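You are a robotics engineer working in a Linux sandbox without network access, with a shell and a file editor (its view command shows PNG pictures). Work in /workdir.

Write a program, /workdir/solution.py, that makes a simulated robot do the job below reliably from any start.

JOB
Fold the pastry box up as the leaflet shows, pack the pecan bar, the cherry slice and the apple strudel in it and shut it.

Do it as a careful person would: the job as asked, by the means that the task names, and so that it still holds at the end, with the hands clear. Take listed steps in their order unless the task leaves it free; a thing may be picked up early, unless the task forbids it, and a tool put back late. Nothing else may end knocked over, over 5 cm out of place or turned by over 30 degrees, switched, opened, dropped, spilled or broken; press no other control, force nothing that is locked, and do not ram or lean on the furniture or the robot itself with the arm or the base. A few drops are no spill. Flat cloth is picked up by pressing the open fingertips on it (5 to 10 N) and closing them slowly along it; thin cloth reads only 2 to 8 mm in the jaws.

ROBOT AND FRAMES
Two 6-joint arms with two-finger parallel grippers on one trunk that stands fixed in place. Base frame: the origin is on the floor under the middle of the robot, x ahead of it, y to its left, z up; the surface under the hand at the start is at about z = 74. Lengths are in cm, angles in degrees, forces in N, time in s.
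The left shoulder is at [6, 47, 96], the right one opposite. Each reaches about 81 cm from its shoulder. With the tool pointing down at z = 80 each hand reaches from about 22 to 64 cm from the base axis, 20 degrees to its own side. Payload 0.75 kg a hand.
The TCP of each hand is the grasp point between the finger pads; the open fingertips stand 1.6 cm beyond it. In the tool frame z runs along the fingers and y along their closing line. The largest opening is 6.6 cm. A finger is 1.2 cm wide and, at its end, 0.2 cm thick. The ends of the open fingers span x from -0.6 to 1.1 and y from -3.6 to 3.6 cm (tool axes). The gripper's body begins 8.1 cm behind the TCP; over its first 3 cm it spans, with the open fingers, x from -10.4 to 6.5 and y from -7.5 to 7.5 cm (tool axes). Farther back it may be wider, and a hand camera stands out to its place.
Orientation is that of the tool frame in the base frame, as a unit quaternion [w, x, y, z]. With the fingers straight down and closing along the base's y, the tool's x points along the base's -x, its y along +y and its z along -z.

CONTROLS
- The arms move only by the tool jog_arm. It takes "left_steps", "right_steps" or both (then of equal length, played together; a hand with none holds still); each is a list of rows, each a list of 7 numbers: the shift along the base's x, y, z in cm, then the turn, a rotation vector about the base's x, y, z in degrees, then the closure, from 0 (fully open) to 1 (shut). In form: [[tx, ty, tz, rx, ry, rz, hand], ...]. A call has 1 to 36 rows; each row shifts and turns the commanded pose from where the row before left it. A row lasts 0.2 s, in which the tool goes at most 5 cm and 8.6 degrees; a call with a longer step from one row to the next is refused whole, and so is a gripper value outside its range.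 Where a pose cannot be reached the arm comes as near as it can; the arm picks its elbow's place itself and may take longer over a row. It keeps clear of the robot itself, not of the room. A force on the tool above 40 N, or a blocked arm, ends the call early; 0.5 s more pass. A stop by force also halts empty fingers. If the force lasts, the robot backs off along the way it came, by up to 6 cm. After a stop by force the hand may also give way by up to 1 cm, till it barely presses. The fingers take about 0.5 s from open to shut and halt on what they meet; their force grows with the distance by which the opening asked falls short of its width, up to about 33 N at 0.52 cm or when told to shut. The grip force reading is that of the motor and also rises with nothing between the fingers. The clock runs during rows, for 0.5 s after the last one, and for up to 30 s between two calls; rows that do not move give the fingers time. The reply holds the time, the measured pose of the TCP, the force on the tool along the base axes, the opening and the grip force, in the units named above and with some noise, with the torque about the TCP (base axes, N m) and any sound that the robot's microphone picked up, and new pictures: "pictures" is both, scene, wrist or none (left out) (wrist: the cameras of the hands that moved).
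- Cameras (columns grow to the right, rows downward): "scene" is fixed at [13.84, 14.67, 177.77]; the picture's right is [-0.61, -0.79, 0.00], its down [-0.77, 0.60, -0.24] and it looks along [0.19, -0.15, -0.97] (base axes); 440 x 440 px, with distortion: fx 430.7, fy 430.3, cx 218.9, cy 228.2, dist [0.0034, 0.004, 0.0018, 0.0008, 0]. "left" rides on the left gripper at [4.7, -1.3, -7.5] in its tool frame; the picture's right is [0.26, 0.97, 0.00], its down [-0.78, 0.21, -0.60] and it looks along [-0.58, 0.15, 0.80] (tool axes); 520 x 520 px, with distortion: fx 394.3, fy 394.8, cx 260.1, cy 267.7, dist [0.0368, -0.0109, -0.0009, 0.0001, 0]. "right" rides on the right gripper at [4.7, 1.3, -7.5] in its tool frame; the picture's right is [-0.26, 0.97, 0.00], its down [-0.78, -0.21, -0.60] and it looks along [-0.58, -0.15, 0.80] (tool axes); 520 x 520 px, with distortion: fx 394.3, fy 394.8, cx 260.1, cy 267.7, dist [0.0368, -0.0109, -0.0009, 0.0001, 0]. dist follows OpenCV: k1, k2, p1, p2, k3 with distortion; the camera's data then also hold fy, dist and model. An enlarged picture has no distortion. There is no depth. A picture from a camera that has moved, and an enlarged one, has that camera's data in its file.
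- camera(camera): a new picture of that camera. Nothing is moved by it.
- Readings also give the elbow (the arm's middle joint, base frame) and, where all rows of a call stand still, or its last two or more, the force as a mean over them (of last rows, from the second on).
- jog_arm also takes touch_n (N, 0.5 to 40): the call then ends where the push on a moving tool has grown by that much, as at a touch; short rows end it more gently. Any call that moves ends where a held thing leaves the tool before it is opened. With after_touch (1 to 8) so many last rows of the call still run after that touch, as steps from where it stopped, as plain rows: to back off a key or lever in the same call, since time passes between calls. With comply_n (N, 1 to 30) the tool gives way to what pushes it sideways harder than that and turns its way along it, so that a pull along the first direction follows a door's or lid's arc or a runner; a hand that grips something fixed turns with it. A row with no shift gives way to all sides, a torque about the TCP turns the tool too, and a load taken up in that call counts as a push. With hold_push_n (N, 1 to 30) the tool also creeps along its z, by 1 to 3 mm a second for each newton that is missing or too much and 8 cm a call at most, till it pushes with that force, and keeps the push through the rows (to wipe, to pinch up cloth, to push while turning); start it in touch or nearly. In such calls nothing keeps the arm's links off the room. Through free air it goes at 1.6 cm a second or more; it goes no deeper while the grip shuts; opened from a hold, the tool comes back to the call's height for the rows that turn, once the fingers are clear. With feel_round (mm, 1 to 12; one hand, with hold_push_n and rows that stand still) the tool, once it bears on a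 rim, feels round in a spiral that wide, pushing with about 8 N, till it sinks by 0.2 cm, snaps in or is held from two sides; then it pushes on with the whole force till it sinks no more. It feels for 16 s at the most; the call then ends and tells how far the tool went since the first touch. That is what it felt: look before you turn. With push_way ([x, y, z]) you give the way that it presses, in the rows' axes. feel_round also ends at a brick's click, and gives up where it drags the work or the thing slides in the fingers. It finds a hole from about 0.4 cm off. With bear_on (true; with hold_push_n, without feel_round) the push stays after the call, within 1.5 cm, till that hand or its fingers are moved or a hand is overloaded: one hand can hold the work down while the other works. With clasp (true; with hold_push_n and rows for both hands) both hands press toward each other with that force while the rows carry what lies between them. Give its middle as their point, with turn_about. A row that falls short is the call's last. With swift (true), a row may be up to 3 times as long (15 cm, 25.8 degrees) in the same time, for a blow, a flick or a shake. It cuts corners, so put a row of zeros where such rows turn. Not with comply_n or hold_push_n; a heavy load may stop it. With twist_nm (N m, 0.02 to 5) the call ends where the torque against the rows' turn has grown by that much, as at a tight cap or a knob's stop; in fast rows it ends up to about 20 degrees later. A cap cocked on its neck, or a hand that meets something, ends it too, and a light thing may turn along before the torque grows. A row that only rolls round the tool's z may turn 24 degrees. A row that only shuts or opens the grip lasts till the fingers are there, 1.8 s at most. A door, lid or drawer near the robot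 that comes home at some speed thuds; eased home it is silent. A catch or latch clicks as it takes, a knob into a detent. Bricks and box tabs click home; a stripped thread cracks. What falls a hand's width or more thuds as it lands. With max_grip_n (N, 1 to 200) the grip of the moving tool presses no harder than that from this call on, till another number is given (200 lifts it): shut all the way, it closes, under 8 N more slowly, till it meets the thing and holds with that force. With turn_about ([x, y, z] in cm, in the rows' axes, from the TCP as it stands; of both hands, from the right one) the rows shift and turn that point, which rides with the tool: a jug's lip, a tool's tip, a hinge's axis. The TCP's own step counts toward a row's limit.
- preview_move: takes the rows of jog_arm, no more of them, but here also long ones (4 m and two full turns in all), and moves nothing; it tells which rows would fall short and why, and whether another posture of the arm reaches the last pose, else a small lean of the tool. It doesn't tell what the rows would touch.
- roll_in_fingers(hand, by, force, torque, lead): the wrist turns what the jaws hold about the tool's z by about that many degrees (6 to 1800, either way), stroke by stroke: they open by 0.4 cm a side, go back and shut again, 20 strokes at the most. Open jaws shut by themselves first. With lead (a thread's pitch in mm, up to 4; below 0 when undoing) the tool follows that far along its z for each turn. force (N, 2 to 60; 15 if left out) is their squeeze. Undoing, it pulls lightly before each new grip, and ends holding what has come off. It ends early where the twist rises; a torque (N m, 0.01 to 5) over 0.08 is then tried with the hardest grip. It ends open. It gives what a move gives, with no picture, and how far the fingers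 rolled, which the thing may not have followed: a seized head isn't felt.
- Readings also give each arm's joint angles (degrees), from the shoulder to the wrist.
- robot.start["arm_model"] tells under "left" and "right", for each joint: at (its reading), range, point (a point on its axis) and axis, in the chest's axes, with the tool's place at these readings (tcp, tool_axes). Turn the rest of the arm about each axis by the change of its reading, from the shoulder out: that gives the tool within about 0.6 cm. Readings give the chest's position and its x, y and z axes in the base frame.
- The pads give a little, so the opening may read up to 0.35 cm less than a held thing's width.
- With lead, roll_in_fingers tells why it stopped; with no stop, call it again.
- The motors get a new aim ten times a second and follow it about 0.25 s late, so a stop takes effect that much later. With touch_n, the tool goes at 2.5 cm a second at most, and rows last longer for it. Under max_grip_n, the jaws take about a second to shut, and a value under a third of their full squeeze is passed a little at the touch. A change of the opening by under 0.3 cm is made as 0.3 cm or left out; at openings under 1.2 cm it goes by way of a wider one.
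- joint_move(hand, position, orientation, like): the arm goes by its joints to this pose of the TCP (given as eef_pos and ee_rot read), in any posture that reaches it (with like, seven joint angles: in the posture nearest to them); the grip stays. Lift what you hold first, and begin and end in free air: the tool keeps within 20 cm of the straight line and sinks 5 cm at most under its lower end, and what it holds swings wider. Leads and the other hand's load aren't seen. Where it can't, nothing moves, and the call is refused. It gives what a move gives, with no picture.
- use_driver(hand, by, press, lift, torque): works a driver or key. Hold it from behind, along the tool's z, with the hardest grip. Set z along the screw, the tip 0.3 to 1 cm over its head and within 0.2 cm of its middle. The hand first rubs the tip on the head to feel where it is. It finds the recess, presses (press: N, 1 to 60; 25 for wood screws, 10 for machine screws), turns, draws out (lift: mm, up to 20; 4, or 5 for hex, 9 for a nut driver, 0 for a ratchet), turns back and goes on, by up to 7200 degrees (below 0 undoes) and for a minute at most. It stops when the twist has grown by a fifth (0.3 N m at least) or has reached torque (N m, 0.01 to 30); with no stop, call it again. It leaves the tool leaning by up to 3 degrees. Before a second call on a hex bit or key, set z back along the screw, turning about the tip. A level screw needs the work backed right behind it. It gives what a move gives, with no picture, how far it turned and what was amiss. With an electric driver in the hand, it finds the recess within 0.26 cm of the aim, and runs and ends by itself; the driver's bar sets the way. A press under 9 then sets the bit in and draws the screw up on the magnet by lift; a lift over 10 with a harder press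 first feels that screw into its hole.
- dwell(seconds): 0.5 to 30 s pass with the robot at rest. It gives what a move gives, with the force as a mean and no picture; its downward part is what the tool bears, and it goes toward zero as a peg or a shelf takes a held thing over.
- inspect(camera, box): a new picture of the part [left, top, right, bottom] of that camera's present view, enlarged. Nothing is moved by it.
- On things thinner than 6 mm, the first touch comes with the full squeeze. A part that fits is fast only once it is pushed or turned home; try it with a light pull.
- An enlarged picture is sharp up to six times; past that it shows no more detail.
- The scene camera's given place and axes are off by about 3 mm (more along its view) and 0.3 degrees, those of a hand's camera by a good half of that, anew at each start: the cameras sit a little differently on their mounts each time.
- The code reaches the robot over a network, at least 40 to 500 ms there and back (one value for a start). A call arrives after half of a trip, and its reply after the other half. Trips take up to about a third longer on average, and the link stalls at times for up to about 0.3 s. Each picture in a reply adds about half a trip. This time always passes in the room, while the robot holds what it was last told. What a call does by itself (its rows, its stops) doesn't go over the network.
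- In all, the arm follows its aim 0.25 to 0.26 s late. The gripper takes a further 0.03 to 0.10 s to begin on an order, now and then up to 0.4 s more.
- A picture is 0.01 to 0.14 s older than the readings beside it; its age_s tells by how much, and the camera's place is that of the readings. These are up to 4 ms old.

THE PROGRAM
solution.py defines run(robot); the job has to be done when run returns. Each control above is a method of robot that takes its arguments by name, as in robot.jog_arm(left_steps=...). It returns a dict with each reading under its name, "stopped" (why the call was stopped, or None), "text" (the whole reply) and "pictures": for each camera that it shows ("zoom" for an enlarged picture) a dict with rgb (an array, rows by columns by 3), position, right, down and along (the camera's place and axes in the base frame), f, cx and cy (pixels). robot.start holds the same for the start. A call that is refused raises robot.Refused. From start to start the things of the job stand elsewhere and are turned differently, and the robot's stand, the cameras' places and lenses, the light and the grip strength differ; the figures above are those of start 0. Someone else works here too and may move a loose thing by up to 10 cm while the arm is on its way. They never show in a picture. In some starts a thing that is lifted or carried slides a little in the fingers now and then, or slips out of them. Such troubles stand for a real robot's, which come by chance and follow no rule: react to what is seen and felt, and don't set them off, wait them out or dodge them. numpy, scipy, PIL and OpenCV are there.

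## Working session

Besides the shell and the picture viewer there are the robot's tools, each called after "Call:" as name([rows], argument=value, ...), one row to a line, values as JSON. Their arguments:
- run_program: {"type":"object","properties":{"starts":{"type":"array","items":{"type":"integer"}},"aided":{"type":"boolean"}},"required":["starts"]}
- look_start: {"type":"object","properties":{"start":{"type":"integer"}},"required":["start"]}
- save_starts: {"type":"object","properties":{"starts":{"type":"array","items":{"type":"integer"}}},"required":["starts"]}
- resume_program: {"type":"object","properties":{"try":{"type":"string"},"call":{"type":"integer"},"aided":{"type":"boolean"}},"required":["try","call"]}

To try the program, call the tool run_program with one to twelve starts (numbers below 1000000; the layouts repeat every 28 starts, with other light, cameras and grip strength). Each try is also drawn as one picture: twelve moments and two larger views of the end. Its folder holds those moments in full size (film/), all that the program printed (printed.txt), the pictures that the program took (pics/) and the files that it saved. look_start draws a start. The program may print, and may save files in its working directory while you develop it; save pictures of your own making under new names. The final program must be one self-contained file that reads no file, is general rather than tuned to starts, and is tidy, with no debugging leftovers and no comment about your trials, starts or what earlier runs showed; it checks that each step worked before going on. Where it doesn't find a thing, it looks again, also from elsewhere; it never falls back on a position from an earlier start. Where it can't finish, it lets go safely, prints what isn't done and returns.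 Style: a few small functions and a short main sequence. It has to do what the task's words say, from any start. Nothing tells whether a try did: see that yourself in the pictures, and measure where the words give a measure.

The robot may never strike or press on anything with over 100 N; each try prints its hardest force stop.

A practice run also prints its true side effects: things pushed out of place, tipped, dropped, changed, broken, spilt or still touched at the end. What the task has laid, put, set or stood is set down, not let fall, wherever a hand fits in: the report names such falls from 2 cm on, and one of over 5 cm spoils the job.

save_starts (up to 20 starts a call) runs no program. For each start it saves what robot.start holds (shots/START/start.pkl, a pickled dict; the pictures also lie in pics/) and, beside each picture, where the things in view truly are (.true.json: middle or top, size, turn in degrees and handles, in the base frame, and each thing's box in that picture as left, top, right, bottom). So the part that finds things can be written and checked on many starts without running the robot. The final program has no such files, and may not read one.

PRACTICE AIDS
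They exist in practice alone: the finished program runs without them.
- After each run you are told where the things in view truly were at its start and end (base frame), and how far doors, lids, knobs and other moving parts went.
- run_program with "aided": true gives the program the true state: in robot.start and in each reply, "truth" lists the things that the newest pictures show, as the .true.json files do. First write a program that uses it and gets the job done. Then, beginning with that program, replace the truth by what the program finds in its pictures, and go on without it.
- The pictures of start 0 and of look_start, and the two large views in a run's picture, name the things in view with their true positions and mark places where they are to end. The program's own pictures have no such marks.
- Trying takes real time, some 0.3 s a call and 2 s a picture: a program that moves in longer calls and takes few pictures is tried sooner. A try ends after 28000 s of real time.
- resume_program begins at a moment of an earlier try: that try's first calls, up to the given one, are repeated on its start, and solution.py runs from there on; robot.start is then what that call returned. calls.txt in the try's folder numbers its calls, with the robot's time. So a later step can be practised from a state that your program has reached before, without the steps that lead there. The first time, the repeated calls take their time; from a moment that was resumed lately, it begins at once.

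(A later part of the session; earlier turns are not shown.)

```bash
cd /workdir/dev; ls; ls src; wc -l src/*; cat b.sh l.sh; cat src/10_geo.py src/30_arm.py
```

```text
b.sh
e1.py
e2.py
e3.py
e4.py
e5.py
k.py
kin.py
l.sh
last.sh
lib0.py
m1.py
mk.sh
mont.py
off.py
rep.py
rep2.py
res.py
resume.py
src
t.py
tools.py
vis.py
10_geo.py
20_vis.py
30_arm.py
40_fold.py
50_crease.py
60_walls.py
90_dev.py
  123 src/10_geo.py
  318 src/20_vis.py
  242 src/30_arm.py
  147 src/40_fold.py
  135 src/50_crease.py
  114 src/60_walls.py
   67 src/90_dev.py
 1146 total
#!/bin/bash
# b.sh main.py [run checkpoint]: dev build
cd /workdir/dev; cat src/[1-7]*.py src/90_dev.py $1 > /workdir/solution.py
if [ -n "$2" ]; then python3 - "$2" "$3" >> /workdir/solution.py <<'P'
import sys,glob,base64,pickle
k=sys.argv[2]
f=glob.glob(f'/workdir/runs/{sys.argv[1]}*/'+('snaps.pkl' if k.isdigit() else f'ck_{k}.pkl'))[0]; b=open(f,'rb').read()
if k.isdigit(): b=pickle.loads(b)[int(k)]
print(f'RESUME={base64.b64encode(b)!r}'); print(f.split('/')[-2],'call',pickle.loads(b)['calls'],file=sys.stderr)
P
fi
python3 -m py_compile /workdir/solution.py
#!/bin/bash
# l.sh [cols size n]: log and fit pictures of the last run (or of R=glob)
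d=$(ls -d /workdir/runs/${R:-*} | tail -1); echo $d; cut -c1-${W:-210} $d/log.txt | tail -n ${N:-150}; tail -5 $d/printed.txt
f=$(ls $d/fit_*.jpg 2>/dev/null| tail -n ${3:-8}); [ -n "$f" ] && python3 /workdir/dev/mont.py ${1:-4} ${2:-340} $f; true
"""Folds the pastry box, packs the three pastries in it and shuts it.

Lengths are in cm and angles in degrees. The box's own frame has its origin under the middle of
the base, X across the box, Y toward the lid and Z up.
"""
import cv2
import numpy as np
from scipy.spatial.transform import Rotation
import pickle, copy, time, traceback  #dev
np.set_printoptions(precision=2, suppress=True, linewidth=200)  #dev
LOG = open('log.txt', 'w')  #dev
def log(*a): print(*a, file=LOG, flush=True)  #dev

TABLE = 74.0
UP = np.array([0.0, 0.0, 1.0])


class Trouble(Exception):
    """A step did not work."""


# ---------------------------------------------------------------- geometry and the arms' joints
def rv(v):
    angle = np.linalg.norm(v) * np.pi / 180
    if angle < 1e-12:
        return np.eye(3)
    x, y, z = unit(v)
    cross = np.array([[0, -z, y], [z, 0, -x], [-y, x, 0]])
    return np.eye(3) + np.sin(angle) * cross + (1 - np.cos(angle)) * cross @ cross


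def rvec(R):
    return Rotation.from_matrix(R).as_rotvec(degrees=True)


def Rx(a):
    return rv([a, 0, 0])


def Ry(a):
    return rv([0, a, 0])


def Rz(a):
    return rv([0, 0, a])


def sind(a):
    return np.sin(np.radians(a))


def cosd(a):
    return np.cos(np.radians(a))


def atand(y, x):
    return np.degrees(np.arctan2(y, x))


def unit(v):
    return np.asarray(v, float) / np.linalg.norm(v)


def frame(z, y):
    """The tool's axes with the fingers along z and the closing line as near to y as can be."""
    z = unit(z)
    y = unit(y - z * (z @ y))
    return np.column_stack([np.cross(y, z), y, z])


SHOULDER = {'left': np.array([6, 47, 96.0]), 'right': np.array([6, -47, 96.0])}
SENSE = {'left': np.array([-1, 1, 1, -1, 1, -1]), 'right': np.ones(6)}
UPPER_ARM, CRANK, FOREARM, WRIST = np.hypot(30, 6), atand(6, 30), 30.0, 20.0
LIMITS = np.array([[-175, 175], [-104, 70], [CRANK + 6, 178], [-175, 175], [4, 126], [-175, 175]])


def chain(hand, q):
    """Elbow, wrist, TCP and tool axes at these joint angles."""
    q = q * SENSE[hand]
    elbow = SHOULDER[hand] + UPPER_ARM * (Rz(q[0]) @ Ry(q[1] + CRANK))[:, 2]
    forearm = Rz(q[0]) @ Ry(q[1] + q[2])
    wrist = elbow + FOREARM * forearm[:, 2]
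    R = forearm @ Rz(q[3]) @ Ry(q[4]) @ Rz(q[5])
    return elbow, wrist, wrist + WRIST * R[:, 2], R


def fk(hand, q):
    return chain(hand, q)[2:]


def ik(hand, p, R):
    """Joint angles for a pose; beyond reach, those of the stretched arm."""
    d = p - WRIST * R[:, 2] - SHOULDER[hand]
    bend = np.degrees(np.arccos(np.clip((d @ d - UPPER_ARM ** 2 - FOREARM ** 2) / (2 * UPPER_ARM * FOREARM), -1, 1)))
    lean = atand(np.hypot(d[0], d[1]), d[2]) - atand(FOREARM * sind(bend), UPPER_ARM + FOREARM * cosd(bend))
    swing = atand(d[1], d[0])
    W = (Rz(swing) @ Ry(lean + bend)).T @ R
    return SENSE[hand] * [swing, lean - CRANK, bend + CRANK, atand(W[1, 2], W[0, 2]),
                          atand(np.hypot(W[0, 2], W[1, 2]), W[2, 2]), atand(W[2, 1], -W[2, 0])]


def leeway(q):
    """Degrees to the nearest joint limit; below 0 the pose is out of reach."""
    return min((q - LIMITS[:, 0]).min(), (LIMITS[:, 1] - q).min())


def jacobian(hand, q):
    """Turn and shift of the tool for one degree of each joint."""
    p, R = fk(hand, q)
    moved = [fk(hand, q + 0.01 * e) for e in np.eye(6)]
    return 100 * np.array([[*rvec(R2 @ R.T), *(p2 - p)] for p2, R2 in moved]).T


def fingertip(side=0, opening=0.0):
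    """The inner edge of a fingertip (side 1 or -1), or the point between both, in the tool frame."""
    return np.array([0.42, side * opening / 2, 1.6])


def put(point, place, R):
    """The pose, with axes R, that has the given point of the tool at the given place."""
    return np.asarray(place, float) - R @ point, R


# ---------------------------------------------------------------- the arms
OPEN = 6.6
FRICTION = np.array([0.08, 0.68, 0.38, 0.15, 0.2, 0.15])
GIVE = np.array([0.7, 0.19, 0.19, 0.9, 0.13, 2.0])


class Arm:
    """Moves one hand in true poses: makes up for its joints' offsets, sag and friction."""

    def __init__(self, cell, hand):
        self.cell, self.hand = cell, hand
        self.errors = np.zeros(12)
        self.grip = 0.0
        self.forget_aim()

    def read(self, name):
        return np.array(self.cell.reply[f'{self.hand}_{name}'], float)

    def read_pose(self):
        return self.read('eef_pos'), Rotation.from_quat(np.roll(self.read('ee_rot'), -1)).as_matrix()

    def read_joints(self):
        return ik(self.hand, *self.read_pose())

    def forget_aim(self):
        """After a stop the robot holds the hand where it is, by an aim that can only be guessed."""
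        self.q, self.load, self.way, self.trim = self.read_joints(), np.zeros(3), np.zeros(6), np.zeros(6)
        self.sent, self.guessed = self.aim(self.q), True

    def true(self, q):
        p, R = fk(self.hand, q + self.errors[:6])
        return p + self.errors[6:9], R

    def pose(self):
        return self.true(self.read_joints())

    def tip(self):
        """Where the point between the fingertips is, in the box's frame."""
        p, R = self.pose()
        return (p + R @ fingertip() - self.cell.box.p) @ self.cell.box.R

    def goal(self):
        return self.true(self.q)

    def joints(self, p, R):
        return ik(self.hand, p - self.errors[6:9], R) - self.errors[:6]

    def leeway(self, *poses):
        return min(leeway(self.joints(p, R)) for p, R in poses)

    def aim(self, q):
        """The pose to ask for so that the joints come to rest at q, pushing with the load."""
        self.way = np.clip(self.way + (q - self.q) / 0.2, -1, 1)
        self.q = q
        elbow, _, tcp, _ = chain(self.hand, q)
        sag = np.zeros(6)
        sag[1:3] = -0.023 * np.hypot(*(tcp - SHOULDER[self.hand])[:2]), -0.012 * np.hypot(*(tcp - elbow)[:2])
        push = GIVE * (self.load @ jacobian(self.hand, q)[3:]) * 1.8 / np.pi if self.load.any() else 0
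        return fk(self.hand, np.clip(q + sag + push + FRICTION * self.way + self.trim, *LIMITS.T))

    def rows(self, q):
        p, R = self.aim(q)
        shift, spin = p - self.sent[0], rvec(R @ self.sent[1].T)
        n = int(max(np.linalg.norm(shift) / 4.9, np.linalg.norm(spin) / 8.5)) + 1
        self.sent = p, R
        return [[float(x) for x in (*shift / n, *spin / n, self.grip)]] * n

    def follow(self, poses, step=3.0, turn=6.0, rest=0, **options):
        """Straight through the poses; a pose may have a new opening as its third entry."""
        path, (p, R), grip = [], self.goal(), self.grip
        for pose in poses:
            shift, spin = pose[0] - p, rvec(pose[1] @ R.T)
            new_grip = float(np.clip(1 - pose[2] / OPEN, 0, 1)) if len(pose) > 2 else grip
            n = int(max(np.linalg.norm(shift) / step, np.linalg.norm(spin) / turn)) + 1
            path += [(self.joints(p + t * shift, rv(t * spin) @ R), grip + t * (new_grip - grip))
                     for t in np.arange(1, n + 1) / n]
            p, R, grip = pose[0], pose[1], new_grip
        return self.play(path + path[-1:] * rest, **options)

    def play(self, path, load=None, **options):
        """Runs (joints, grip) pairs while the load goes to a new one. Tells whether the arm got through."""
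        if min(leeway(q) for q, _ in path) < -1:
            raise Trouble(f'the {self.hand} hand cannot reach')
        loads = np.linspace(self.load, self.load if load is None else load, len(path) + 1)[1:]
        rows = []
        for (q, self.grip), self.load in zip(path, loads):
            rows += self.rows(q)
        for start in range(0, len(rows), 36):
            reply = self.cell.call('jog_arm', **{self.hand + '_steps': rows[start:start + 36]}, pictures='none', **options)
            self.cell.trace(self)  #dev
            if reply['stopped'] or 'out of reach' in reply['text']:
                self.forget_aim()
                if reply['stopped']:
                    self.other().recover()
                return False
        return True

    def other(self):
        return self.cell.left if self.hand == 'right' else self.cell.right

    def recover(self):
        """A stop takes the aim from both arms: takes up this one's push again."""
        load = self.load
        self.forget_aim()
        if load.any():
            self.push(load)

    def move(self, p, R, **options):
        return self.follow([(p, R)], **options)

    def swing(self, p, R):
        """A long way through free air, the wrist going round the way that its joints allow."""
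        self.wake()
        start, end = self.q, self.joints(p, R)
        p0 = self.goal()[0]
        n = int(max(np.linalg.norm(p - p0) / 3.2, np.abs(end - start)[[0, 3, 4, 5]].sum() / 7)) + 1
        path = []
        for t in np.arange(1, n + 1) / n:
            q = start + t * (end - start)
            straight = self.joints(p0 + t * (p - p0), self.true(q)[1])
            path.append((straight if leeway(straight) > 0 else q, self.grip))
        return self.play(path)

    def settle(self, within=0.15, tries=3):
        """Takes out what the hand is still off its goal, in free air."""
        for _ in range(tries):
            (p, R), (p0, R0) = self.pose(), self.goal()
            if np.linalg.norm(p - p0) < within and np.linalg.norm(rvec(R @ R0.T)) < 4 * within:
                break
            miss = self.q - self.read_joints()
            wrong = np.abs(miss) > 0.06
            self.trim = np.clip(self.trim + np.where(miss * self.way > 0.5 * np.abs(miss), miss, 0.4 * miss) * wrong, -1.5, 1.5)
            self.way = np.where(wrong, np.sign(miss), self.way)
            self.play([(self.q, self.grip)])

    def set_opening(self, opening, rest=2, **options):
        self.grip = float(np.clip(1 - opening / OPEN, 0, 1))
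        return self.play([(self.q, self.grip)] * (1 + rest), **options)

    def push(self, load):
        """Stays where it is and pushes with this force."""
        return self.play([(self.q, self.grip)] * (1 + int(np.linalg.norm(load - self.load) / 4)), load=load)

    def wake(self):
        """In free air, replaces a guessed aim by a known one."""
        if not self.guessed:
            return
        p, R = self.aim(self.q)
        self.cell.call('joint_move', hand=self.hand, position=p.tolist(),
                       orientation=np.roll(Rotation.from_matrix(R).as_quat(), 1).tolist())
        self.sent, self.guessed = (p, R), False

    def view(self):
        """A new picture from this hand's camera, placed where the camera truly is."""
        picture = self.cell.call('camera', camera=self.hand)['pictures'][self.hand]
        return self.placed(picture)

    def placed(self, picture):
        (p0, R0), (p, R) = self.read_pose(), self.pose()
        eye = p + R @ (R0.T @ (picture['position'] - p0) + self.errors[9:])
        axes = R @ R0.T @ np.column_stack([picture['right'], picture['down'], picture['along']])
        return View(picture, eye, axes, (p, R), self.read('opening'))


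class Cell:
    """The robot, and one estimate (a Kalman filter) of both arms' errors and the box's state."""
    ERRORS = {'left': slice(0, 12), 'right': slice(12, 24)}
    BOX = 24

    def __init__(self, robot):
        self.robot, self.reply, self.clicks = robot, robot.start, 0
        self.calls, self.truth, self.verbose, self.shots = 0, {}, 0, []  #dev
        self.take_truth()  #dev
        self.left, self.right = Arm(self, 'left'), Arm(self, 'right')
        self.box = Box([40, 12, TABLE], np.eye(3))
        arm = [1, 0.6, 0.6, 2.8, 2.5, 2.8, 0.6, 0.4, 0.3, 0.15, 0.15, 0.15]
        self.cov = np.diag(np.array(arm * 2 + [9, 9, 25] + [0.1] * len(CREASES)) ** 2)

    def call(self, name, **arguments):
        try:
            reply = getattr(self.robot, name)(**arguments)
        except self.robot.Refused as refusal:
            raise Trouble(f'{name} was refused: {refusal}')
        self.reply = {**self.reply, **reply}
        self.clicks += 'click' in reply['text']
        self.calls += 1; self.take_truth(); self.snap()  #dev
        return reply

    def doubt(self, shift=0.0, turn=0.0, **creases):
        """Notes that the box may have been moved, and its creases bent, by about so much."""
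        spread = [shift, shift, turn] + [creases.get(name.replace(' ', '_'), 0) for name in CREASES]
        self.cov[self.BOX:, self.BOX:] += np.diag(np.square(spread))

    def expect(self, name, angle, spread):
        """Notes where a crease should be now."""
        i = self.BOX + 3 + CREASES.index(name)
        self.cov[i] = self.cov[:, i] = 0
        self.box.angles[name], self.cov[i, i] = angle, spread ** 2

    def spread(self, name):
        return np.sqrt(self.cov.diagonal()[self.BOX + 3 + CREASES.index(name)])

    def look(self, arm, view=None, reach=0, turn=0):
        """Fits the box to a picture from the hand's camera. Tells whether it was found there.

        With reach and turn it is sought that far from where it was thought to be."""
        view = view or arm.view()
        p, R = arm.pose()
        cov, found = self.cov.copy(), []
        if reach:
            place = slice(self.BOX, self.BOX + 3)
            cov[place] = cov[:, place] = 0
            cov[place, place] = np.diag(np.square([2.5, 2.5, 6]))
        for box in candidates(view, self.box, reach, turn) if reach else [self.box]:
            A = np.zeros((6 + len(CREASES), len(cov)))
            A[:6, self.ERRORS[arm.hand]] = -np.hstack(
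                [jacobian(arm.hand, arm.read_joints()), np.eye(6)[:, 3:], np.vstack([0 * R, R])])
            A[3:5, self.BOX:self.BOX + 2] = np.eye(2)
            A[:6, self.BOX + 2] = [*UP, *np.cross(UP, p - box.p) * np.pi / 180]
            A[6:, self.BOX + 3:] = np.eye(len(CREASES))
            prior = A @ cov @ A.T + np.diag(np.square([0.25] * 3 + [0.06] * 3 + [0.3] * len(CREASES)))
            found.append((*fit(view, box, p, prior), box, A, prior))
        score, step, posterior, quality, box, A, prior = max(found, key=lambda f: f[0])
        self.shot(view, box.stepped(step, p), quality)  #dev
        if quality < 0.38:
            log('   look FAILED', round(quality, 2), view.scores)  #dev
            return False
        self.box, self.cov = box, cov
        gain = self.cov @ A.T @ np.linalg.inv(prior)
        change = gain @ step
        self.cov = self.cov - gain @ (prior - posterior) @ gain.T
        for other in (self.left, self.right):
            other.errors += change[self.ERRORS[other.hand]]
        x, y, yaw, *angles = change[self.BOX:]
        self.box = self.box.stepped(np.array([0, 0, yaw, x, y, 0, *angles]), self.box.p)
        self.compare(f'look{len(self.shots) - 1} q={quality:.2f} {round(score)} {view.scores} step {step[:6].round(1)}')  #dev
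        return True

    def at(self, *xyz):
        return self.box.point(xyz)
```

```bash
cd /workdir/dev; cat src/40_fold.py src/50_crease.py
```

```text
# ---------------------------------------------------------------- looking and travelling
SAFE = TABLE + 14
AHEAD, LEFT = np.eye(3)[:2]


def travel(arm, p, R, height=SAFE):
    """Up, across and down to the pose."""
    p0, R0 = arm.goal()
    if p0[2] < height - 1:
        arm.move(np.array([*p0[:2], height]), R0)
    arm.swing(np.array([*p[:2], max(p[2], height)]), R)
    if p[2] < height:
        arm.move(p, R)


def homeward(arm, point):
    return unit((SHOULDER[arm.hand] - point) * [1, 1, 0])


def leaning(arm, point, closing, toward, tilt):
    """Tool axes: leaning by tilt toward a direction, the hand's flat side facing its shoulder."""
    R = frame(-UP * cosd(tilt) - toward * sind(tilt), closing)
    return R if np.cross(R[:, 1], -UP) @ homeward(arm, point) > 0 else R @ Rz(180)


def easiest(arm, choices, poses, ease=16):
    """The first choice whose poses are reached with ease, or else the one that comes nearest to that."""
    rooms = [min(ease, arm.leeway(*[pose[:2] for pose in poses(choice)])) for choice in choices]
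    if max(rooms) < 1:
        raise Trouble(f'the {arm.hand} hand cannot reach')
    return choices[int(np.argmax(rooms))]


def posture(arm, points, closing, toward=None, least=0):
    """The most upright tool axes with which the fingertips reach all the points with ease."""
    toward = homeward(arm, points[0]) if toward is None else toward
    choices = [leaning(arm, points[0], closing, toward, tilt) for tilt in range(least, 50, 2)]
    return easiest(arm, choices, lambda R: [put(fingertip(), p, R) for p in points])


def overlook(point, heading, distance, lean=15):
    """A pose from which the hand's camera, turned toward heading, has the point in its clear middle."""
    R = Rz(heading) @ Ry(lean) @ frame(-UP, LEFT)
    return put(np.array([4.7, 0, -7.5]) + distance * unit([-0.45, 0, 0.89]), point, R)


def survey(arm, point, distance=30, veer=0):
    """Takes the open hand to where its camera has a good view of the point."""
    heading = atand(*-homeward(arm, point)[1::-1]) + veer
    lean = next((a for a in range(15, -30, -3) if arm.leeway(overlook(point, heading, distance, a)) > 15), -30)
    p, R = overlook(point, heading, distance, lean)
    travel(arm, p + UP * max(0, TABLE + 11 - p[2]), R)
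    if arm.read('opening') < OPEN - 0.4:
        arm.set_opening(OPEN)


def find_blank(cell):
    arm = cell.left
    for place, heading in (((40, 20), -10), ((38, 22), -60), ((45, 10), 20)):
        travel(arm, *overlook([*place, TABLE], heading, 42))
        if cell.look(arm, reach=22, turn=60):
            return
    raise Trouble('the box blank was not found')


def locate(cell, arm):
    """Updates the box from where the hand is. If it is not where it was, seeks it; then tells False."""
    cell.doubt(0.1, 0.2)
    if cell.look(arm):
        return True
    for veer in (0, -35, 35):
        survey(arm, cell.at(0, 3, 0), 38, veer)
        if cell.look(arm, reach=13, turn=32):
            return False
    raise Trouble('the box was lost from sight')


def inspect(cell, arm, x, y, distance=28, veer=0):
    """Looks at this part of the box."""
    for _ in range(3):
        survey(arm, cell.at(x, y, 2), distance, veer)
        if locate(cell, arm):
            return
    raise Trouble('the box cannot be made out')


def park(arm):
    s = 1 if arm.hand == 'left' else -1
    travel(arm, np.array([30.0, 34 * s, 102]), leaning(arm, np.array([30.0, 34 * s, 0]), LEFT, AHEAD, 0))


# ---------------------------------------------------------------- moving and holding the box
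def press_on(arm, point, R, force):
    """Sets the shut fingertips on the point and pushes down."""
    travel(arm, *put(fingertip(), point + 8 * UP, R))
    arm.set_opening(0.2, max_grip_n=SQUEEZE)
    arm.move(*put(fingertip(), point + UP, R), step=1.5)
    arm.settle(0.25)
    arm.move(*put(fingertip(), point, R), step=0.4)
    arm.push(-force * UP)


def lift_off(arm, height=9):
    arm.push(np.zeros(3))
    p, R = arm.goal()
    arm.move(p + height * UP, R, step=1.5)


def slide(cell, place):
    """Drags the blank, unturned, with a fingertip."""
    arm, start = cell.left, cell.at(0, 11, THICK)
    shift = (place - cell.box.p) * [1, 1, 0]
    R = posture(arm, [start, start + shift], cell.box.R[:, 0])
    press_on(arm, start, R, 10)
    arm.move(*put(fingertip(), start + shift, R), step=0.8, load=-10 * UP + 4 * unit(shift))
    lift_off(arm)
    cell.box.p += shift
    cell.doubt(1, 4)


def carry(cell, place, yaw=0.0):
    """Takes the box by its left side and slides it to the place, turned by yaw."""
    arm, box = cell.left, cell.box
    grasp = np.array([-8.4, 3, 3.0])
    spot = box.point([-11.2, 3, THICK / 2], 'left')
    end = Rz(yaw) @ grasp + place
    R = posture(arm, [spot, end], box.R[:, 0], box.R[:, 1])
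    turn = Rz(yaw) @ box.R.T
    travel(arm, *put(fingertip(), spot + 8 * UP, R))
    arm.follow([(*put(fingertip(), spot + 3 * UP, R), 4), put(fingertip(), spot, R)], step=1)
    arm.set_opening(0, 3, max_grip_n=15)
    gripped = arm.read('opening') > 0.1
    arm.move(*put(fingertip(), spot + 0.4 * UP, R))
    arm.move(*put(fingertip(), end + 0.3 * UP, turn @ R), step=1, turn=2.5, rest=1)
    arm.set_opening(4)
    lift_off(arm)
    arm.set_opening(OPEN, 0)
    box.p, box.R = np.array(place, float), Rz(yaw)
    cell.doubt(1, 3, left=2)


def hold(cell, arm):
    """Holds the base down from this arm's own end of the box."""
    s = 1 if arm.hand == 'left' else -1
    point = cell.at(0, 6 * s, THICK)
    toward = unit(s * cell.box.R[:, 1] + homeward(arm, point))
    press_on(arm, point, posture(arm, [point], cell.box.R[:, 0], toward, 28), 22)


# ---------------------------------------------------------------- creasing a panel that lies on the table
PRESS, BITE, SQUEEZE, ROCK = 24.0, 16.0, 11.0, 44.0


def rest_angle(peak):
    """Where a crease springs back to after it was bent this far."""
    return 0.62 * max(0, peak - 12)


class Pinch:
    """One fingertip stands on the card inside a crease; the other takes the panel's edge and,
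    as the hand rocks inward and shuts, carries it up and over."""

    def __init__(self, cell, arm, name, along, width):
        self.cell, self.arm, self.name, self.along, self.width = cell, arm, name, along, width
        self.aim()
        self.side = max((1, -1), key=self.room)

    def aim(self):
        parent, point, axis, _ = PANELS['top' if self.name == 'inner' else self.name]
        box = self.cell.box
        self.angle = angle = box.angles[self.name]
        self.out = box.R @ np.cross(UP, [*axis, 0])
        self.inset = min(OPEN - 0.45 - self.width * cosd(max(0, angle - 8)) - angle / 150, 0.85 * self.width)
        self.anchor = box.point([*(point + np.abs(axis) * self.along), THICK], parent) - self.inset * self.out
        self.load = -PRESS * (UP + 0.25 * self.out)

    def room(self, side):
        self.side = side
        return self.arm.leeway(self.pose(0, OPEN, 6), self.lookout(),
                               *[self.pose(tilt, 4) for tilt in np.linspace(0, ROCK, 9)])

    def pose(self, tilt, opening, lift=0.0):
        R = rv(tilt * np.cross(self.out, UP)) @ frame(-UP, self.side * self.out)
        return put(fingertip(-self.side, opening), self.anchor + lift * UP, R)

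    def lookout(self):
        """A pose from which the camera sees the panel aslant."""
        p, R = self.pose(15, OPEN, 11)
        return p - 5 * self.out, R

    def opening_for(self, angle, tilt):
        """The opening at which the outer finger has the panel at this angle."""
        r = np.linspace(0, self.width, 200)
        u = r * cosd(angle) + THICK / 2 * sind(angle) + self.inset
        z = r * sind(angle) - THICK / 2 * (cosd(angle) + 1)
        across, up = u * cosd(tilt) + z * sind(tilt), z * cosd(tilt) - u * sind(tilt)
        return (across - 0.05 * up)[up >= 0].max(initial=0.4)

    def planted(self):
        p, R = self.arm.pose()
        return p + R @ fingertip(-self.side, self.arm.read('opening'))

    def rock(self, tilt, opening, asked, squeeze=SQUEEZE, rest=2):
        """Turns about the planted fingertip, keeping up its push, and gives the new opening."""
        short = PRESS - self.arm.read('contact_force')[2]
        self.load[2] = np.clip(self.load[2] - 0.6 * short, -PRESS - 9, -PRESS + 9)
        if not self.arm.follow([(*self.pose(tilt, opening), asked)], turn=2, rest=rest, load=self.load.copy(),
                               max_grip_n=squeeze):
            self.arm.push(self.load.copy())
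        return self.arm.read('opening')

    def plant(self):
        """Stands the inner fingertip on the card, the outer one just off the table. Gives the tilt."""
        arm, tilt, axis = self.arm, 1.0, np.cross(self.out, UP)
        arm.wake()
        arm.follow([self.pose(tilt, OPEN, 6), self.pose(tilt, OPEN, 0.8)], step=1.6)
        arm.settle()
        arm.move(*self.pose(tilt, OPEN), step=0.4)
        arm.push(-PRESS * UP)
        on_one = arm.read('torque') @ axis
        while self.angle < 22 and tilt > -7:
            arm.move(*self.pose(tilt - 0.7, OPEN), rest=1)
            if arm.read('torque') @ axis > on_one + 0.8:
                break
            tilt -= 0.7
        arm.move(*self.pose(tilt, OPEN), rest=2, load=self.load.copy())
        return tilt

    def pry(self, tilt):
        """Bites the edge of a low panel and rocks till it slips. Gives the tilt and the angle reached."""
        level, reached, squeeze = tilt, 0, BITE if self.angle < 3.5 else SQUEEZE
        opening = self.rock(tilt, 6.1, 4.0, squeeze, rest=5)
        while tilt < ROCK - 5 and opening > 4.4:
            reached = self.angle + (tilt - level + 3) * 6.1 / self.width
            tilt += 6
            opening = self.rock(tilt, opening - 0.1, 4.0, squeeze, rest=1)
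        return tilt, reached

    def close(self, tilt, peak):
        """Shuts the fingers on a raised panel, rocking inward. Gives the tilt and the angle reached."""
        opening = asked = OPEN
        for _ in range(24):
            goal = self.opening_for(92 + (peak - 92) * tilt / ROCK, tilt)
            if opening > asked + 0.25 or opening < goal + 0.2:
                if tilt >= ROCK:
                    break
                tilt = min(ROCK, tilt + 7)
                goal = self.opening_for(92 + (peak - 92) * tilt / ROCK, tilt)
            asked = max(goal - 0.1, opening - 0.7)
            NOTE.append(f'a{tilt:.0f} ask{asked:.1f} goal{goal:.1f}')  #dev
            opening = self.rock(tilt, opening - 0.2, asked)
        return tilt, peak

    def fold(self, peak):
        arm, tilt = self.arm, self.plant()
        first = self.planted()
        tilt, reached = self.pry(tilt) if self.angle < 30 else self.close(tilt, peak)
        arm.grip = 1 - arm.read('opening') / OPEN
        arm.follow([(*self.pose(tilt, OPEN), OPEN)], step=0.3, rest=2, load=-0.6 * PRESS * UP)
        self.cell.box.p += (self.planted() - first) * [1, 1, 0]
        arm.push(np.zeros(3))
        arm.follow([self.pose(tilt, OPEN, 6), self.lookout()])
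        return max(self.angle, rest_angle(reached))


def crease(cell, arm, name, along, width, peak, enough):
    """Folds a panel over, as often as it takes till it stays at enough degrees."""
    for _ in range(10):
        if cell.box.angles[name] >= enough:
            return
        pinch = Pinch(cell, arm, name, along, width)
        if np.linalg.norm(arm.goal()[0] - pinch.lookout()[0]) > 4:
            travel(arm, *pinch.lookout())
            if not locate(cell, arm):
                continue
            pinch.aim()
        angle = pinch.fold(peak)
        log('   expect', name, round(angle))  #dev
        cell.doubt(0.8, 2.5)
        cell.expect(name, angle, 8 + angle / 6)
        locate(cell, arm)
    raise Trouble(f'the {name} panel does not stay up')
```

```bash
cd /workdir/dev; cat src/60_walls.py src/90_dev.py; cat m1.py
```

```text
# ---------------------------------------------------------------- the ears and the front wall
def fold_ear(cell, arm, name):
    """One finger sweeps the ear half way in; the other then pinches it flat against the side.

    Tells whether both layers of card were felt between the fingers."""
    sx, sy = np.sign(PANELS[name][3][0])
    out, end = sx * cell.box.R[:, 0], sy * cell.box.R[:, 1]
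    corner = cell.at(8.4 * sx, 8.6 * sy, 0)

    def poses(R, stations):
        return [(*put(fingertip(), corner + (inner + outer) / 2 * out + beyond * end + z * UP, R), outer - inner)
                for inner, outer, beyond, z in stations]
    sweep = [(x - 5.6, x, y, 1.2) for x, y in ((3, 3.7), (0.3, 3.7), (-1.4, 3.7), (-2.6, 2.9), (-3.4, 1.4), (-3.5, -0.6))]
    change = [(-8.8, -3.2, 4.2, 1.6), (-1.7, 3.9, 5.4, 2)]
    pinch = [(-1.7, 3.4, 2.6, 2), (-2.7, 2.4, 0.6, 2), (-2.7, 2.4, -1.2, 2), (-2.4, 1.1, -2.8, 2), (-0.6, 0.6, -2.8, 2)]
    choices = [leaning(arm, corner, out, end, tilt) for tilt in range(26, 44, 2)]
    R = easiest(arm, choices, lambda R: poses(R, sweep + change + pinch))
    p = poses(R, sweep)[0][0]
    travel(arm, p + 6 * UP, R, height=TABLE + 11)
    arm.set_opening(5.6, 0, max_grip_n=SQUEEZE)
    arm.move(p + UP, R, step=1.5)
    arm.settle(0.25)
    arm.follow(poses(R, sweep), step=0.8, rest=1)
    arm.follow(poses(R, change), step=1.5)
    arm.follow(poses(R, pinch[:3]), step=0.8)
    arm.follow(poses(R, pinch[3:]), step=0.25)
    arm.set_opening(0, 4)
    felt = arm.read('opening')
    log('felt', felt)  #dev
    arm.follow(poses(R, [(-3, 1.4, -2.8, 2)]), step=0.25, rest=1)
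    arm.follow(poses(R, [(-3.2, 2.4, 3, 2), (-3.2, 2.4, 4, 8)]), step=1.2)
    cell.expect(name, 88, 12)
    cell.doubt(0.3, 1.5, **{PANELS[name][0]: 5})


def fold_ears(cell, arm, holder, end):
    if not holder.load.any():
        hold(cell, holder)
        inspect(cell, arm, 0, 9 if end == 'back' else -9)
    for side in ('left', 'right'):
        fold_ear(cell, arm, f'{side} {end} ear')
    inspect(cell, arm, 0, 9 if end == 'back' else -9)


def roll_poses(arm, box):
    """The leading finger lifts the front by its inner wall and rolls that over; the other backs the wall."""
    box, (X, Y, _) = box.copy(), box.R.T
    edge = box.point([3, -18.4, 0], 'inner')
    low = np.array([*edge[:2], TABLE + 0.7])
    stations = [(low + ahead * Y + up * UP, 36, 0.3) for ahead, up in ((-1.3, 6), (-1.3, 0), (-0.3, 0), (1.1, 1.3))]
    for front, top, inner, tilt, behind in (
            (20, 11, 50, 32, -19), (45, 10, 48, 30, -17), (66, 9, 46, 30, -14), (77, 12, 60, 30, -11),
            (80, 12, 84, 30, -10.1), (84, 22, 112, 25, -9.5), (88, 38, 124, 13, -9.2), (90, 58, 116, 4, -9.2)):
        box.angles.update(front=front, top=top, inner=inner)
        tip = box.point([3, -17.6, 0], 'inner')
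        stations.append((tip, tilt, np.clip(((tip - box.p) @ Y - behind) / cosd(tilt), 0.3, 6)))

    def poses(upright):
        lead = fingertip(np.sign(upright[:, 1] @ Y), 1) * [0, 1, 0]
        return [(*put(fingertip() + opening * lead, tip, rv(tilt * X) @ upright), opening)
                for tip, tilt, opening in stations]
    return poses(easiest(arm, [leaning(arm, edge, Y, -X, aside) for aside in range(0, 18, 2)], poses, 6))


def roll_front(cell):
    """Ends with the double wall pinched in the right hand. Tells whether the inner wall came down."""
    arm, Y = cell.right, cell.box.R[:, 1]
    above, low, *rising, flat, sloping, steep, upright = roll_poses(arm, cell.box)
    travel(arm, *above[:2], height=TABLE + 11)
    arm.set_opening(0.3, 1, max_grip_n=200)
    arm.follow([low], step=1)
    arm.settle(0.2)
    arm.follow(rising[:1], step=0.5)
    arm.follow(rising[1:2], step=0.5, load=3 * Y)
    arm.follow(rising[2:], step=0.5, turn=2)
    cell.mark('front up')  #dev
    arm.follow([flat], step=0.3, load=-10 * UP)
    for force in np.minimum(30, np.arange(16, 56, 2)):
        if arm.tip()[2] < 3.3:
            break
        arm.follow([flat], rest=6, load=-force * UP)
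    arm.follow([sloping], step=0.3, turn=2, load=-8 * UP)
    arm.follow([steep, upright], step=0.3, turn=2, load=-8 * UP)
    arm.set_opening(0, 4)
    return arm.read('opening') < 1.3


def press_tabs(cell):
    """Presses the inner crease of the wall's top till the tabs click into their slots."""
    arm, (X, Y, _) = cell.left, cell.box.R.T
    toward, clicks = cosd(60) * Y - sind(60) * X, cell.clicks
    R = frame(-UP * cosd(44) - toward * sind(44), -toward)
    crease = cell.at(-6.2, cell.right.tip()[1] + 0.25, 5.2)
    lift_off(arm, 7)
    arm.swing(*put(fingertip(), crease + 2 * UP - 9 * R[:, 2], R))
    cell.right.set_opening(0, 1, max_grip_n=8)
    for inward in (0, 0.45, -0.45, 0.9, 0.2, -0.9):
        point = crease + inward * Y
        arm.move(*put(fingertip(), point + 1.2 * UP, R), step=1, rest=1)
        arm.settle()
        arm.move(*put(fingertip(), point, R), step=0.3)
        for force in (10, 18, 24, 28, 32):
            if cell.clicks > clicks or arm.tip()[2] < 4.3:
                break
            arm.move(*put(fingertip(), point, R), rest=4, load=-force * UP)
        if cell.clicks > clicks:
            arm.move(*put(fingertip(), point, R), rest=3, load=arm.load - 4 * UP)
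        lift_off(arm, 2.5)
        if cell.clicks > clicks:
            break
    arm.move(*put(fingertip(), crease + 4 * UP - 9 * R[:, 2], R))
    return cell.clicks > clicks
TN={'front':'front wall','top':'wall top','inner':'inner wall','back':'back wall','lid':'lid','flap':'lid flap','left':'left side','right':'right side','left wing':'left lid wing','right wing':'right lid wing'}
SHORT={n:''.join(w[0] for w in n.split()).upper() if ' ' in n else n for n in NAMES}
def take_truth(s):
    for t in s.reply.get('truth') or []: s.truth[t['name'].replace('pastry box ','')]=t
def true_angles(s): return {n:s.truth[TN.get(n,n)]['now'] for n in CREASES if TN.get(n,n) in s.truth}
LAST={}
def moved(t,every):
    now=np.array([*t['centre'][:2],t['yaw']/3])
    if not every and np.abs(now-LAST.get('@',0)).max()<0.45: return ''
    LAST['@']=now; return f" @{t['centre'][0]},{t['centre'][1]},{t['yaw']:.0f}"
def state(s,every=False):
    try: return state0(s,every)
    finally: LAST.update(true_angles(s))
def state0(s,every):
    t=s.truth.get('pastry box')
    return (' '.join(f'{SHORT[n]}={a:.1f}' for n,a in true_angles(s).items() if abs(a)>2.5 and (every or abs(a-LAST.get(n,0))>0.25))+moved(t,every)+(f" z{t['centre'][2]} tilt{t['tilt']}" if t['tilt'] or t['centre'][2]>74.25 else '')) if t else ''
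def trace(s,arm,force=False):
    r=s.reply; extra=[l[:160] for l in r['text'].split('\n') if not any(l.startswith(k) for k in ('stops so','time_s','left_','right_','chest','left joints','right joints','pictures','truth'))]
    if s.verbose or force or extra or r['stopped']:
        (p,R),(p0,R0)=arm.pose(),arm.goal(); B=s.box.R
        v=lambda a,n:','.join(f'{x:.{n}f}' for x in a)
        log(f"{s.calls}{arm.hand[0]}",v(B.T@(p+R@fingertip()-s.box.p),1),'e'+v(B.T@(p-p0),1),'F'+v(B.T@arm.read('contact_force'),0),*(['M'+v(B.T@arm.read('torque'),1),'r'+v(B.T@rvec(R@R0.T),1)] if s.verbose>1 else []),f"w{arm.read('opening'):.2f}/{arm.read('grip_force'):.0f}",NOTE.pop() if NOTE else '',state(s),(r['stopped'] or '')[:90],*extra)
NOTE=[]
def compare(s,tag):
    ta=true_angles(s); t=s.truth.get('pastry box'); yaw=atand(s.box.R[1,0],s.box.R[0,0])
    log(f'{s.calls:3d}  ',tag,('err '+str(np.array([*(s.box.p[:2]-t['centre'][:2]),yaw-t['yaw']]).round(1))) if t else f'box {s.box.p[:2]} {yaw:.1f}',' '.join(f"{SHORT[n]}={a:.0f}±{s.spread(n):.0f}"+(f'({ta[n]:.0f})' if n in ta else '') for n,a in s.box.angles.items() if n!='base' and (s.spread(n)>1.5 or abs(a-ta.get(n,0))>1.5)))
def overlay(v,box,col=(0,0,255)):
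    im=v.rgb.copy(); uv=v.linearised(box,box.p)[0]
    for (x,y) in uv: cv2.circle(im,(int(x*4+.5),int(y*4+.5)),4,col,-1,cv2.LINE_AA,2)
    return im
def shot(s,view,box,quality):
    n=len(s.shots); s.shots.append(s.calls)
    cv2.imwrite(f'fit_{s.calls:04d}.jpg',overlay(view,box)[...,::-1])
def snapshot(s):
    d={k:v for k,v in s.__dict__.items() if k not in('robot','reply','left','right','box')}
    d['box']=(s.box.p,s.box.R,s.box.angles)
    for h in('left','right'): d[h]={k:v for k,v in getattr(s,h).__dict__.items() if k!='cell'}
    return d
def mark(s,name):
    log(f'==== {name} call {s.calls} t={s.reply["time_s"]}',state(s,True)); pickle.dump(snapshot(s),open(f'ck_{name}.pkl','wb'))
SNAPS={}
REPLIES={}
def snap(s):
    SNAPS[s.calls]=pickle.dumps(snapshot(s))
    REPLIES[s.calls]={**{k:v for k,v in s.reply.items() if k not in ('pictures','text','arm_model')},'sent':{h:getattr(s,h).sent for h in ('left','right')}}
def restore(s,d):
    s.box=Box(*d.pop('box'))
    for h in('left','right'): getattr(s,h).__dict__.update(d.pop(h))
    s.__dict__.update(d); s.take_truth()
def zoom(s,P=None,half=14):
    p=s.reply['pictures'].get('scene') if 0 else getattr(s,'scene_cam',None)
    if p is None:
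        p=s.call('camera',camera='scene')['pictures']['scene']; p=s.scene_cam={k:v for k,v in p.items() if k!='rgb'}
    P=s.at(0,0,2) if P is None else P
    Q=(P-p['position'])@np.column_stack([p['right'],p['down'],p['along']]); u=p['f']*Q[:2]/Q[2]+[p['cx'],p['cy']]
    w=half*p['f']/Q[2]; u=np.clip(u,w,440-w)
    r=s.call('inspect',camera='scene',box=[int(x) for x in (u[0]-w,u[1]-w,u[0]+w,u[1]+w)])
    cv2.imwrite(f'fit_{s.calls:04d}.jpg',r['pictures']['zoom']['rgb'][...,::-1])
for f in (snap,take_truth,trace,compare,shot,mark,zoom): setattr(Cell,f.__name__,f)
def run(robot):
    cell=Cell(robot)
    if 'RESUME' in globals():
        import base64; restore(cell,pickle.loads(base64.b64decode(RESUME)))
    try: main(cell)
    except Exception: log(traceback.format_exc()[-900:])
    pickle.dump(SNAPS,open('snaps.pkl','wb')); pickle.dump(REPLIES,open('replies.pkl','wb'))
    log('==== end call',cell.calls,'t',cell.reply['time_s'],state(cell,True))
def main(cell):
    L,Rr=cell.left,cell.right
    cell.verbose=1
    log('roll',roll_front(cell)); cell.mark('squeezed')
    log('press',press_tabs(cell))
    Rr.push(0*UP); Rr.set_opening(3); lift_off(Rr)
    for n in ('front','top','inner','left','right'): cell.expect(n,89,1)
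    for n in ('left front ear','right front ear'): cell.expect(n,90,0.5)
    cell.doubt(0.5,2)
    inspect(cell,Rr,0,-3); cell.mark('locked')
```

```bash
cd /workdir/dev; sed -n 1,110p src/20_vis.py; ls /workdir /workdir/pics | head -60; ls /workdir/runs | tail -5
```

```text
# ---------------------------------------------------------------- the box and how it is seen
THICK = 0.3


def symmetric(half):
    return half + [(-x, y) for x, y in half[::-1]]


def box_panels():
    """name: (parent, point on its crease, crease axis, outline), all on the flat blank."""
    tab = [(2.9, -18.4), (3.1, -18.7), (6.15, -18.7), (6.35, -18.4)]
    panels = {
        'base': (None, (0, 0), (1, 0), symmetric([(8.4, -8.9), (8.4, 8.9)])),
        'front': ('base', (0, -8.9), (-1, 0), symmetric([(8.55, -13.4), (8.55, -8.9)])),
        'top': ('front', (0, -13.4), (-1, 0), symmetric([(8.15, -14.1), (8.15, -13.4)])),
        'inner': ('top', (0, -14.1), (-1, 0), symmetric(tab + [(7.85, -18.4), (8.1, -14.1)])),
        'back': ('base', (0, 8.9), (1, 0), symmetric([(8.4, 8.9), (8.4, 13.4)])),
        'lid': ('back', (0, 13.4), (1, 0), symmetric([(7.95, 13.4), (7.95, 30.2)])),
        'flap': ('lid', (0, 30.2), (1, 0), symmetric([(7.5, 30.2), (6.3, 33.9)]))}
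    wing = [(7.95, 14.05), (8.7, 14.2), (9.9, 14.8), (10.85, 15.7), (11.45, 16.85), (11.65, 18.1),
            (11.65, 28.1), (7.95, 29.5)]
    for s, name in ((-1, 'left'), (1, 'right')):
        def flip(points):
            return [(s * x, y) for x, y in points][::s]
        panels[name] = ('base', (s * 8.4, 0), (0, -s),
                        flip([(8.4, -8.6), (12.9, -8.6), (12.9, 8.6), (8.4, 8.6)]))
        panels[name + ' front ear'] = (name, (0, -8.6), (-1, 0), flip(
            [(8.73, -14.4), (11.72, -14.4), (12.72, -12.4), (12.72, -8.6), (8.73, -8.6)]))
        panels[name + ' back ear'] = (name, (0, 8.6), (1, 0), flip(
            [(8.73, 8.6), (12.72, 8.6), (12.72, 11.8), (11.72, 13.8), (8.73, 13.8)]))
        panels[name + ' wing'] = ('lid', (s * 7.95, 0), (0, -s), flip(wing))
    return panels


PANELS = box_panels()
NAMES = list(PANELS)
CREASES = NAMES[1:]
SLOTS = [[(x0, -8.45), (x0, -8.0), (x1, -8.0), (x1, -8.45)] for x0, x1 in ((-6.45, -2.8), (2.8, 6.45))]


def chart_cells(points):
    return (np.asarray(points)[..., :2] + (14, 20)) * 40


def draw_chart():
    chart = np.full((2240, 1120), 255, np.uint8)
    for i, name in enumerate(NAMES):
        cv2.fillPoly(chart, [np.int32(chart_cells(PANELS[name][3]))], i)
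    return chart


CHART = draw_chart()


def panel_at(points):
    cell = np.clip(np.nan_to_num(chart_cells(points)), 0, (1119, 2239)).astype(int)
    return CHART[cell[..., 1], cell[..., 0]]


def rim_samples(step=0.25):
    """Points along all rims: panel, place, outward normal, panel on the other side (or 255)."""
    rows = []
    for i, outline in [(i, PANELS[n][3]) for i, n in enumerate(NAMES)] + [(0, s) for s in SLOTS]:
        outline = np.array(outline, float)
        for a, b in zip(outline, np.roll(outline, -1, 0)):
            n = max(1, int(np.linalg.norm(b - a) / step))
            out = unit([b[1] - a[1], a[0] - b[0]])
            for t in (np.arange(n) + 0.5) / n:
                p = a + t * (b - a)
                other = panel_at(p + 0.08 * out)
                rows.append([i, *p, *out, 255 if other == i else other])
    rows = np.array(rows)
    return rows[:, 0].astype(int), rows[:, 1:3], rows[:, 3:5], rows[:, 5].astype(int)


RIM_PANEL, RIM_POINT, RIM_OUT, RIM_OTHER = rim_samples()


def descends(name, ancestor):
    return name is not None and (name == ancestor or descends(PANELS[name][0], ancestor))


class Box:
    """Pose of the box and the angles of its creases."""

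    def __init__(self, p, R, angles=None):
        self.p, self.R = np.array(p, float), np.array(R, float)
        self.angles = dict(angles or {n: 0.0 for n in NAMES})

    def copy(self):
        return Box(self.p, self.R, self.angles)

    def frames(self):
        """name: (rotation, shift) that takes a point of the flat blank to where it is now."""
        out = {}
        for name, (parent, point, axis, _) in PANELS.items():
            R, p = out[parent] if parent else (self.R, self.p)
            turn, pivot = rv(np.array([*axis, 0]) * self.angles[name]), np.array([*point, THICK / 2])
            out[name] = (R @ turn, p + R @ (pivot - turn @ pivot))
        return out

    def point(self, xyz, name='base'):
        R, p = self.frames()[name]
        return np.asarray(xyz, float) @ R.T + p

    def stepped(self, step, centre):
        """Moved by step: turn about centre (3), shift (3), then each crease."""
        turn = rv(step[:3])
        box = Box(centre + turn @ (self.p - centre) + step[3:6], turn @ self.R, self.angles)
        for name, change in zip(CREASES, step[6:]):
/workdir:
__pycache__
dev
pics
runs
shots
solution.py
start0

/workdir/pics:
blank.png
m0.png
m12.png
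m24.png
t.png
057_start15
058_start15
059_start15
060_start15
061_start15
```

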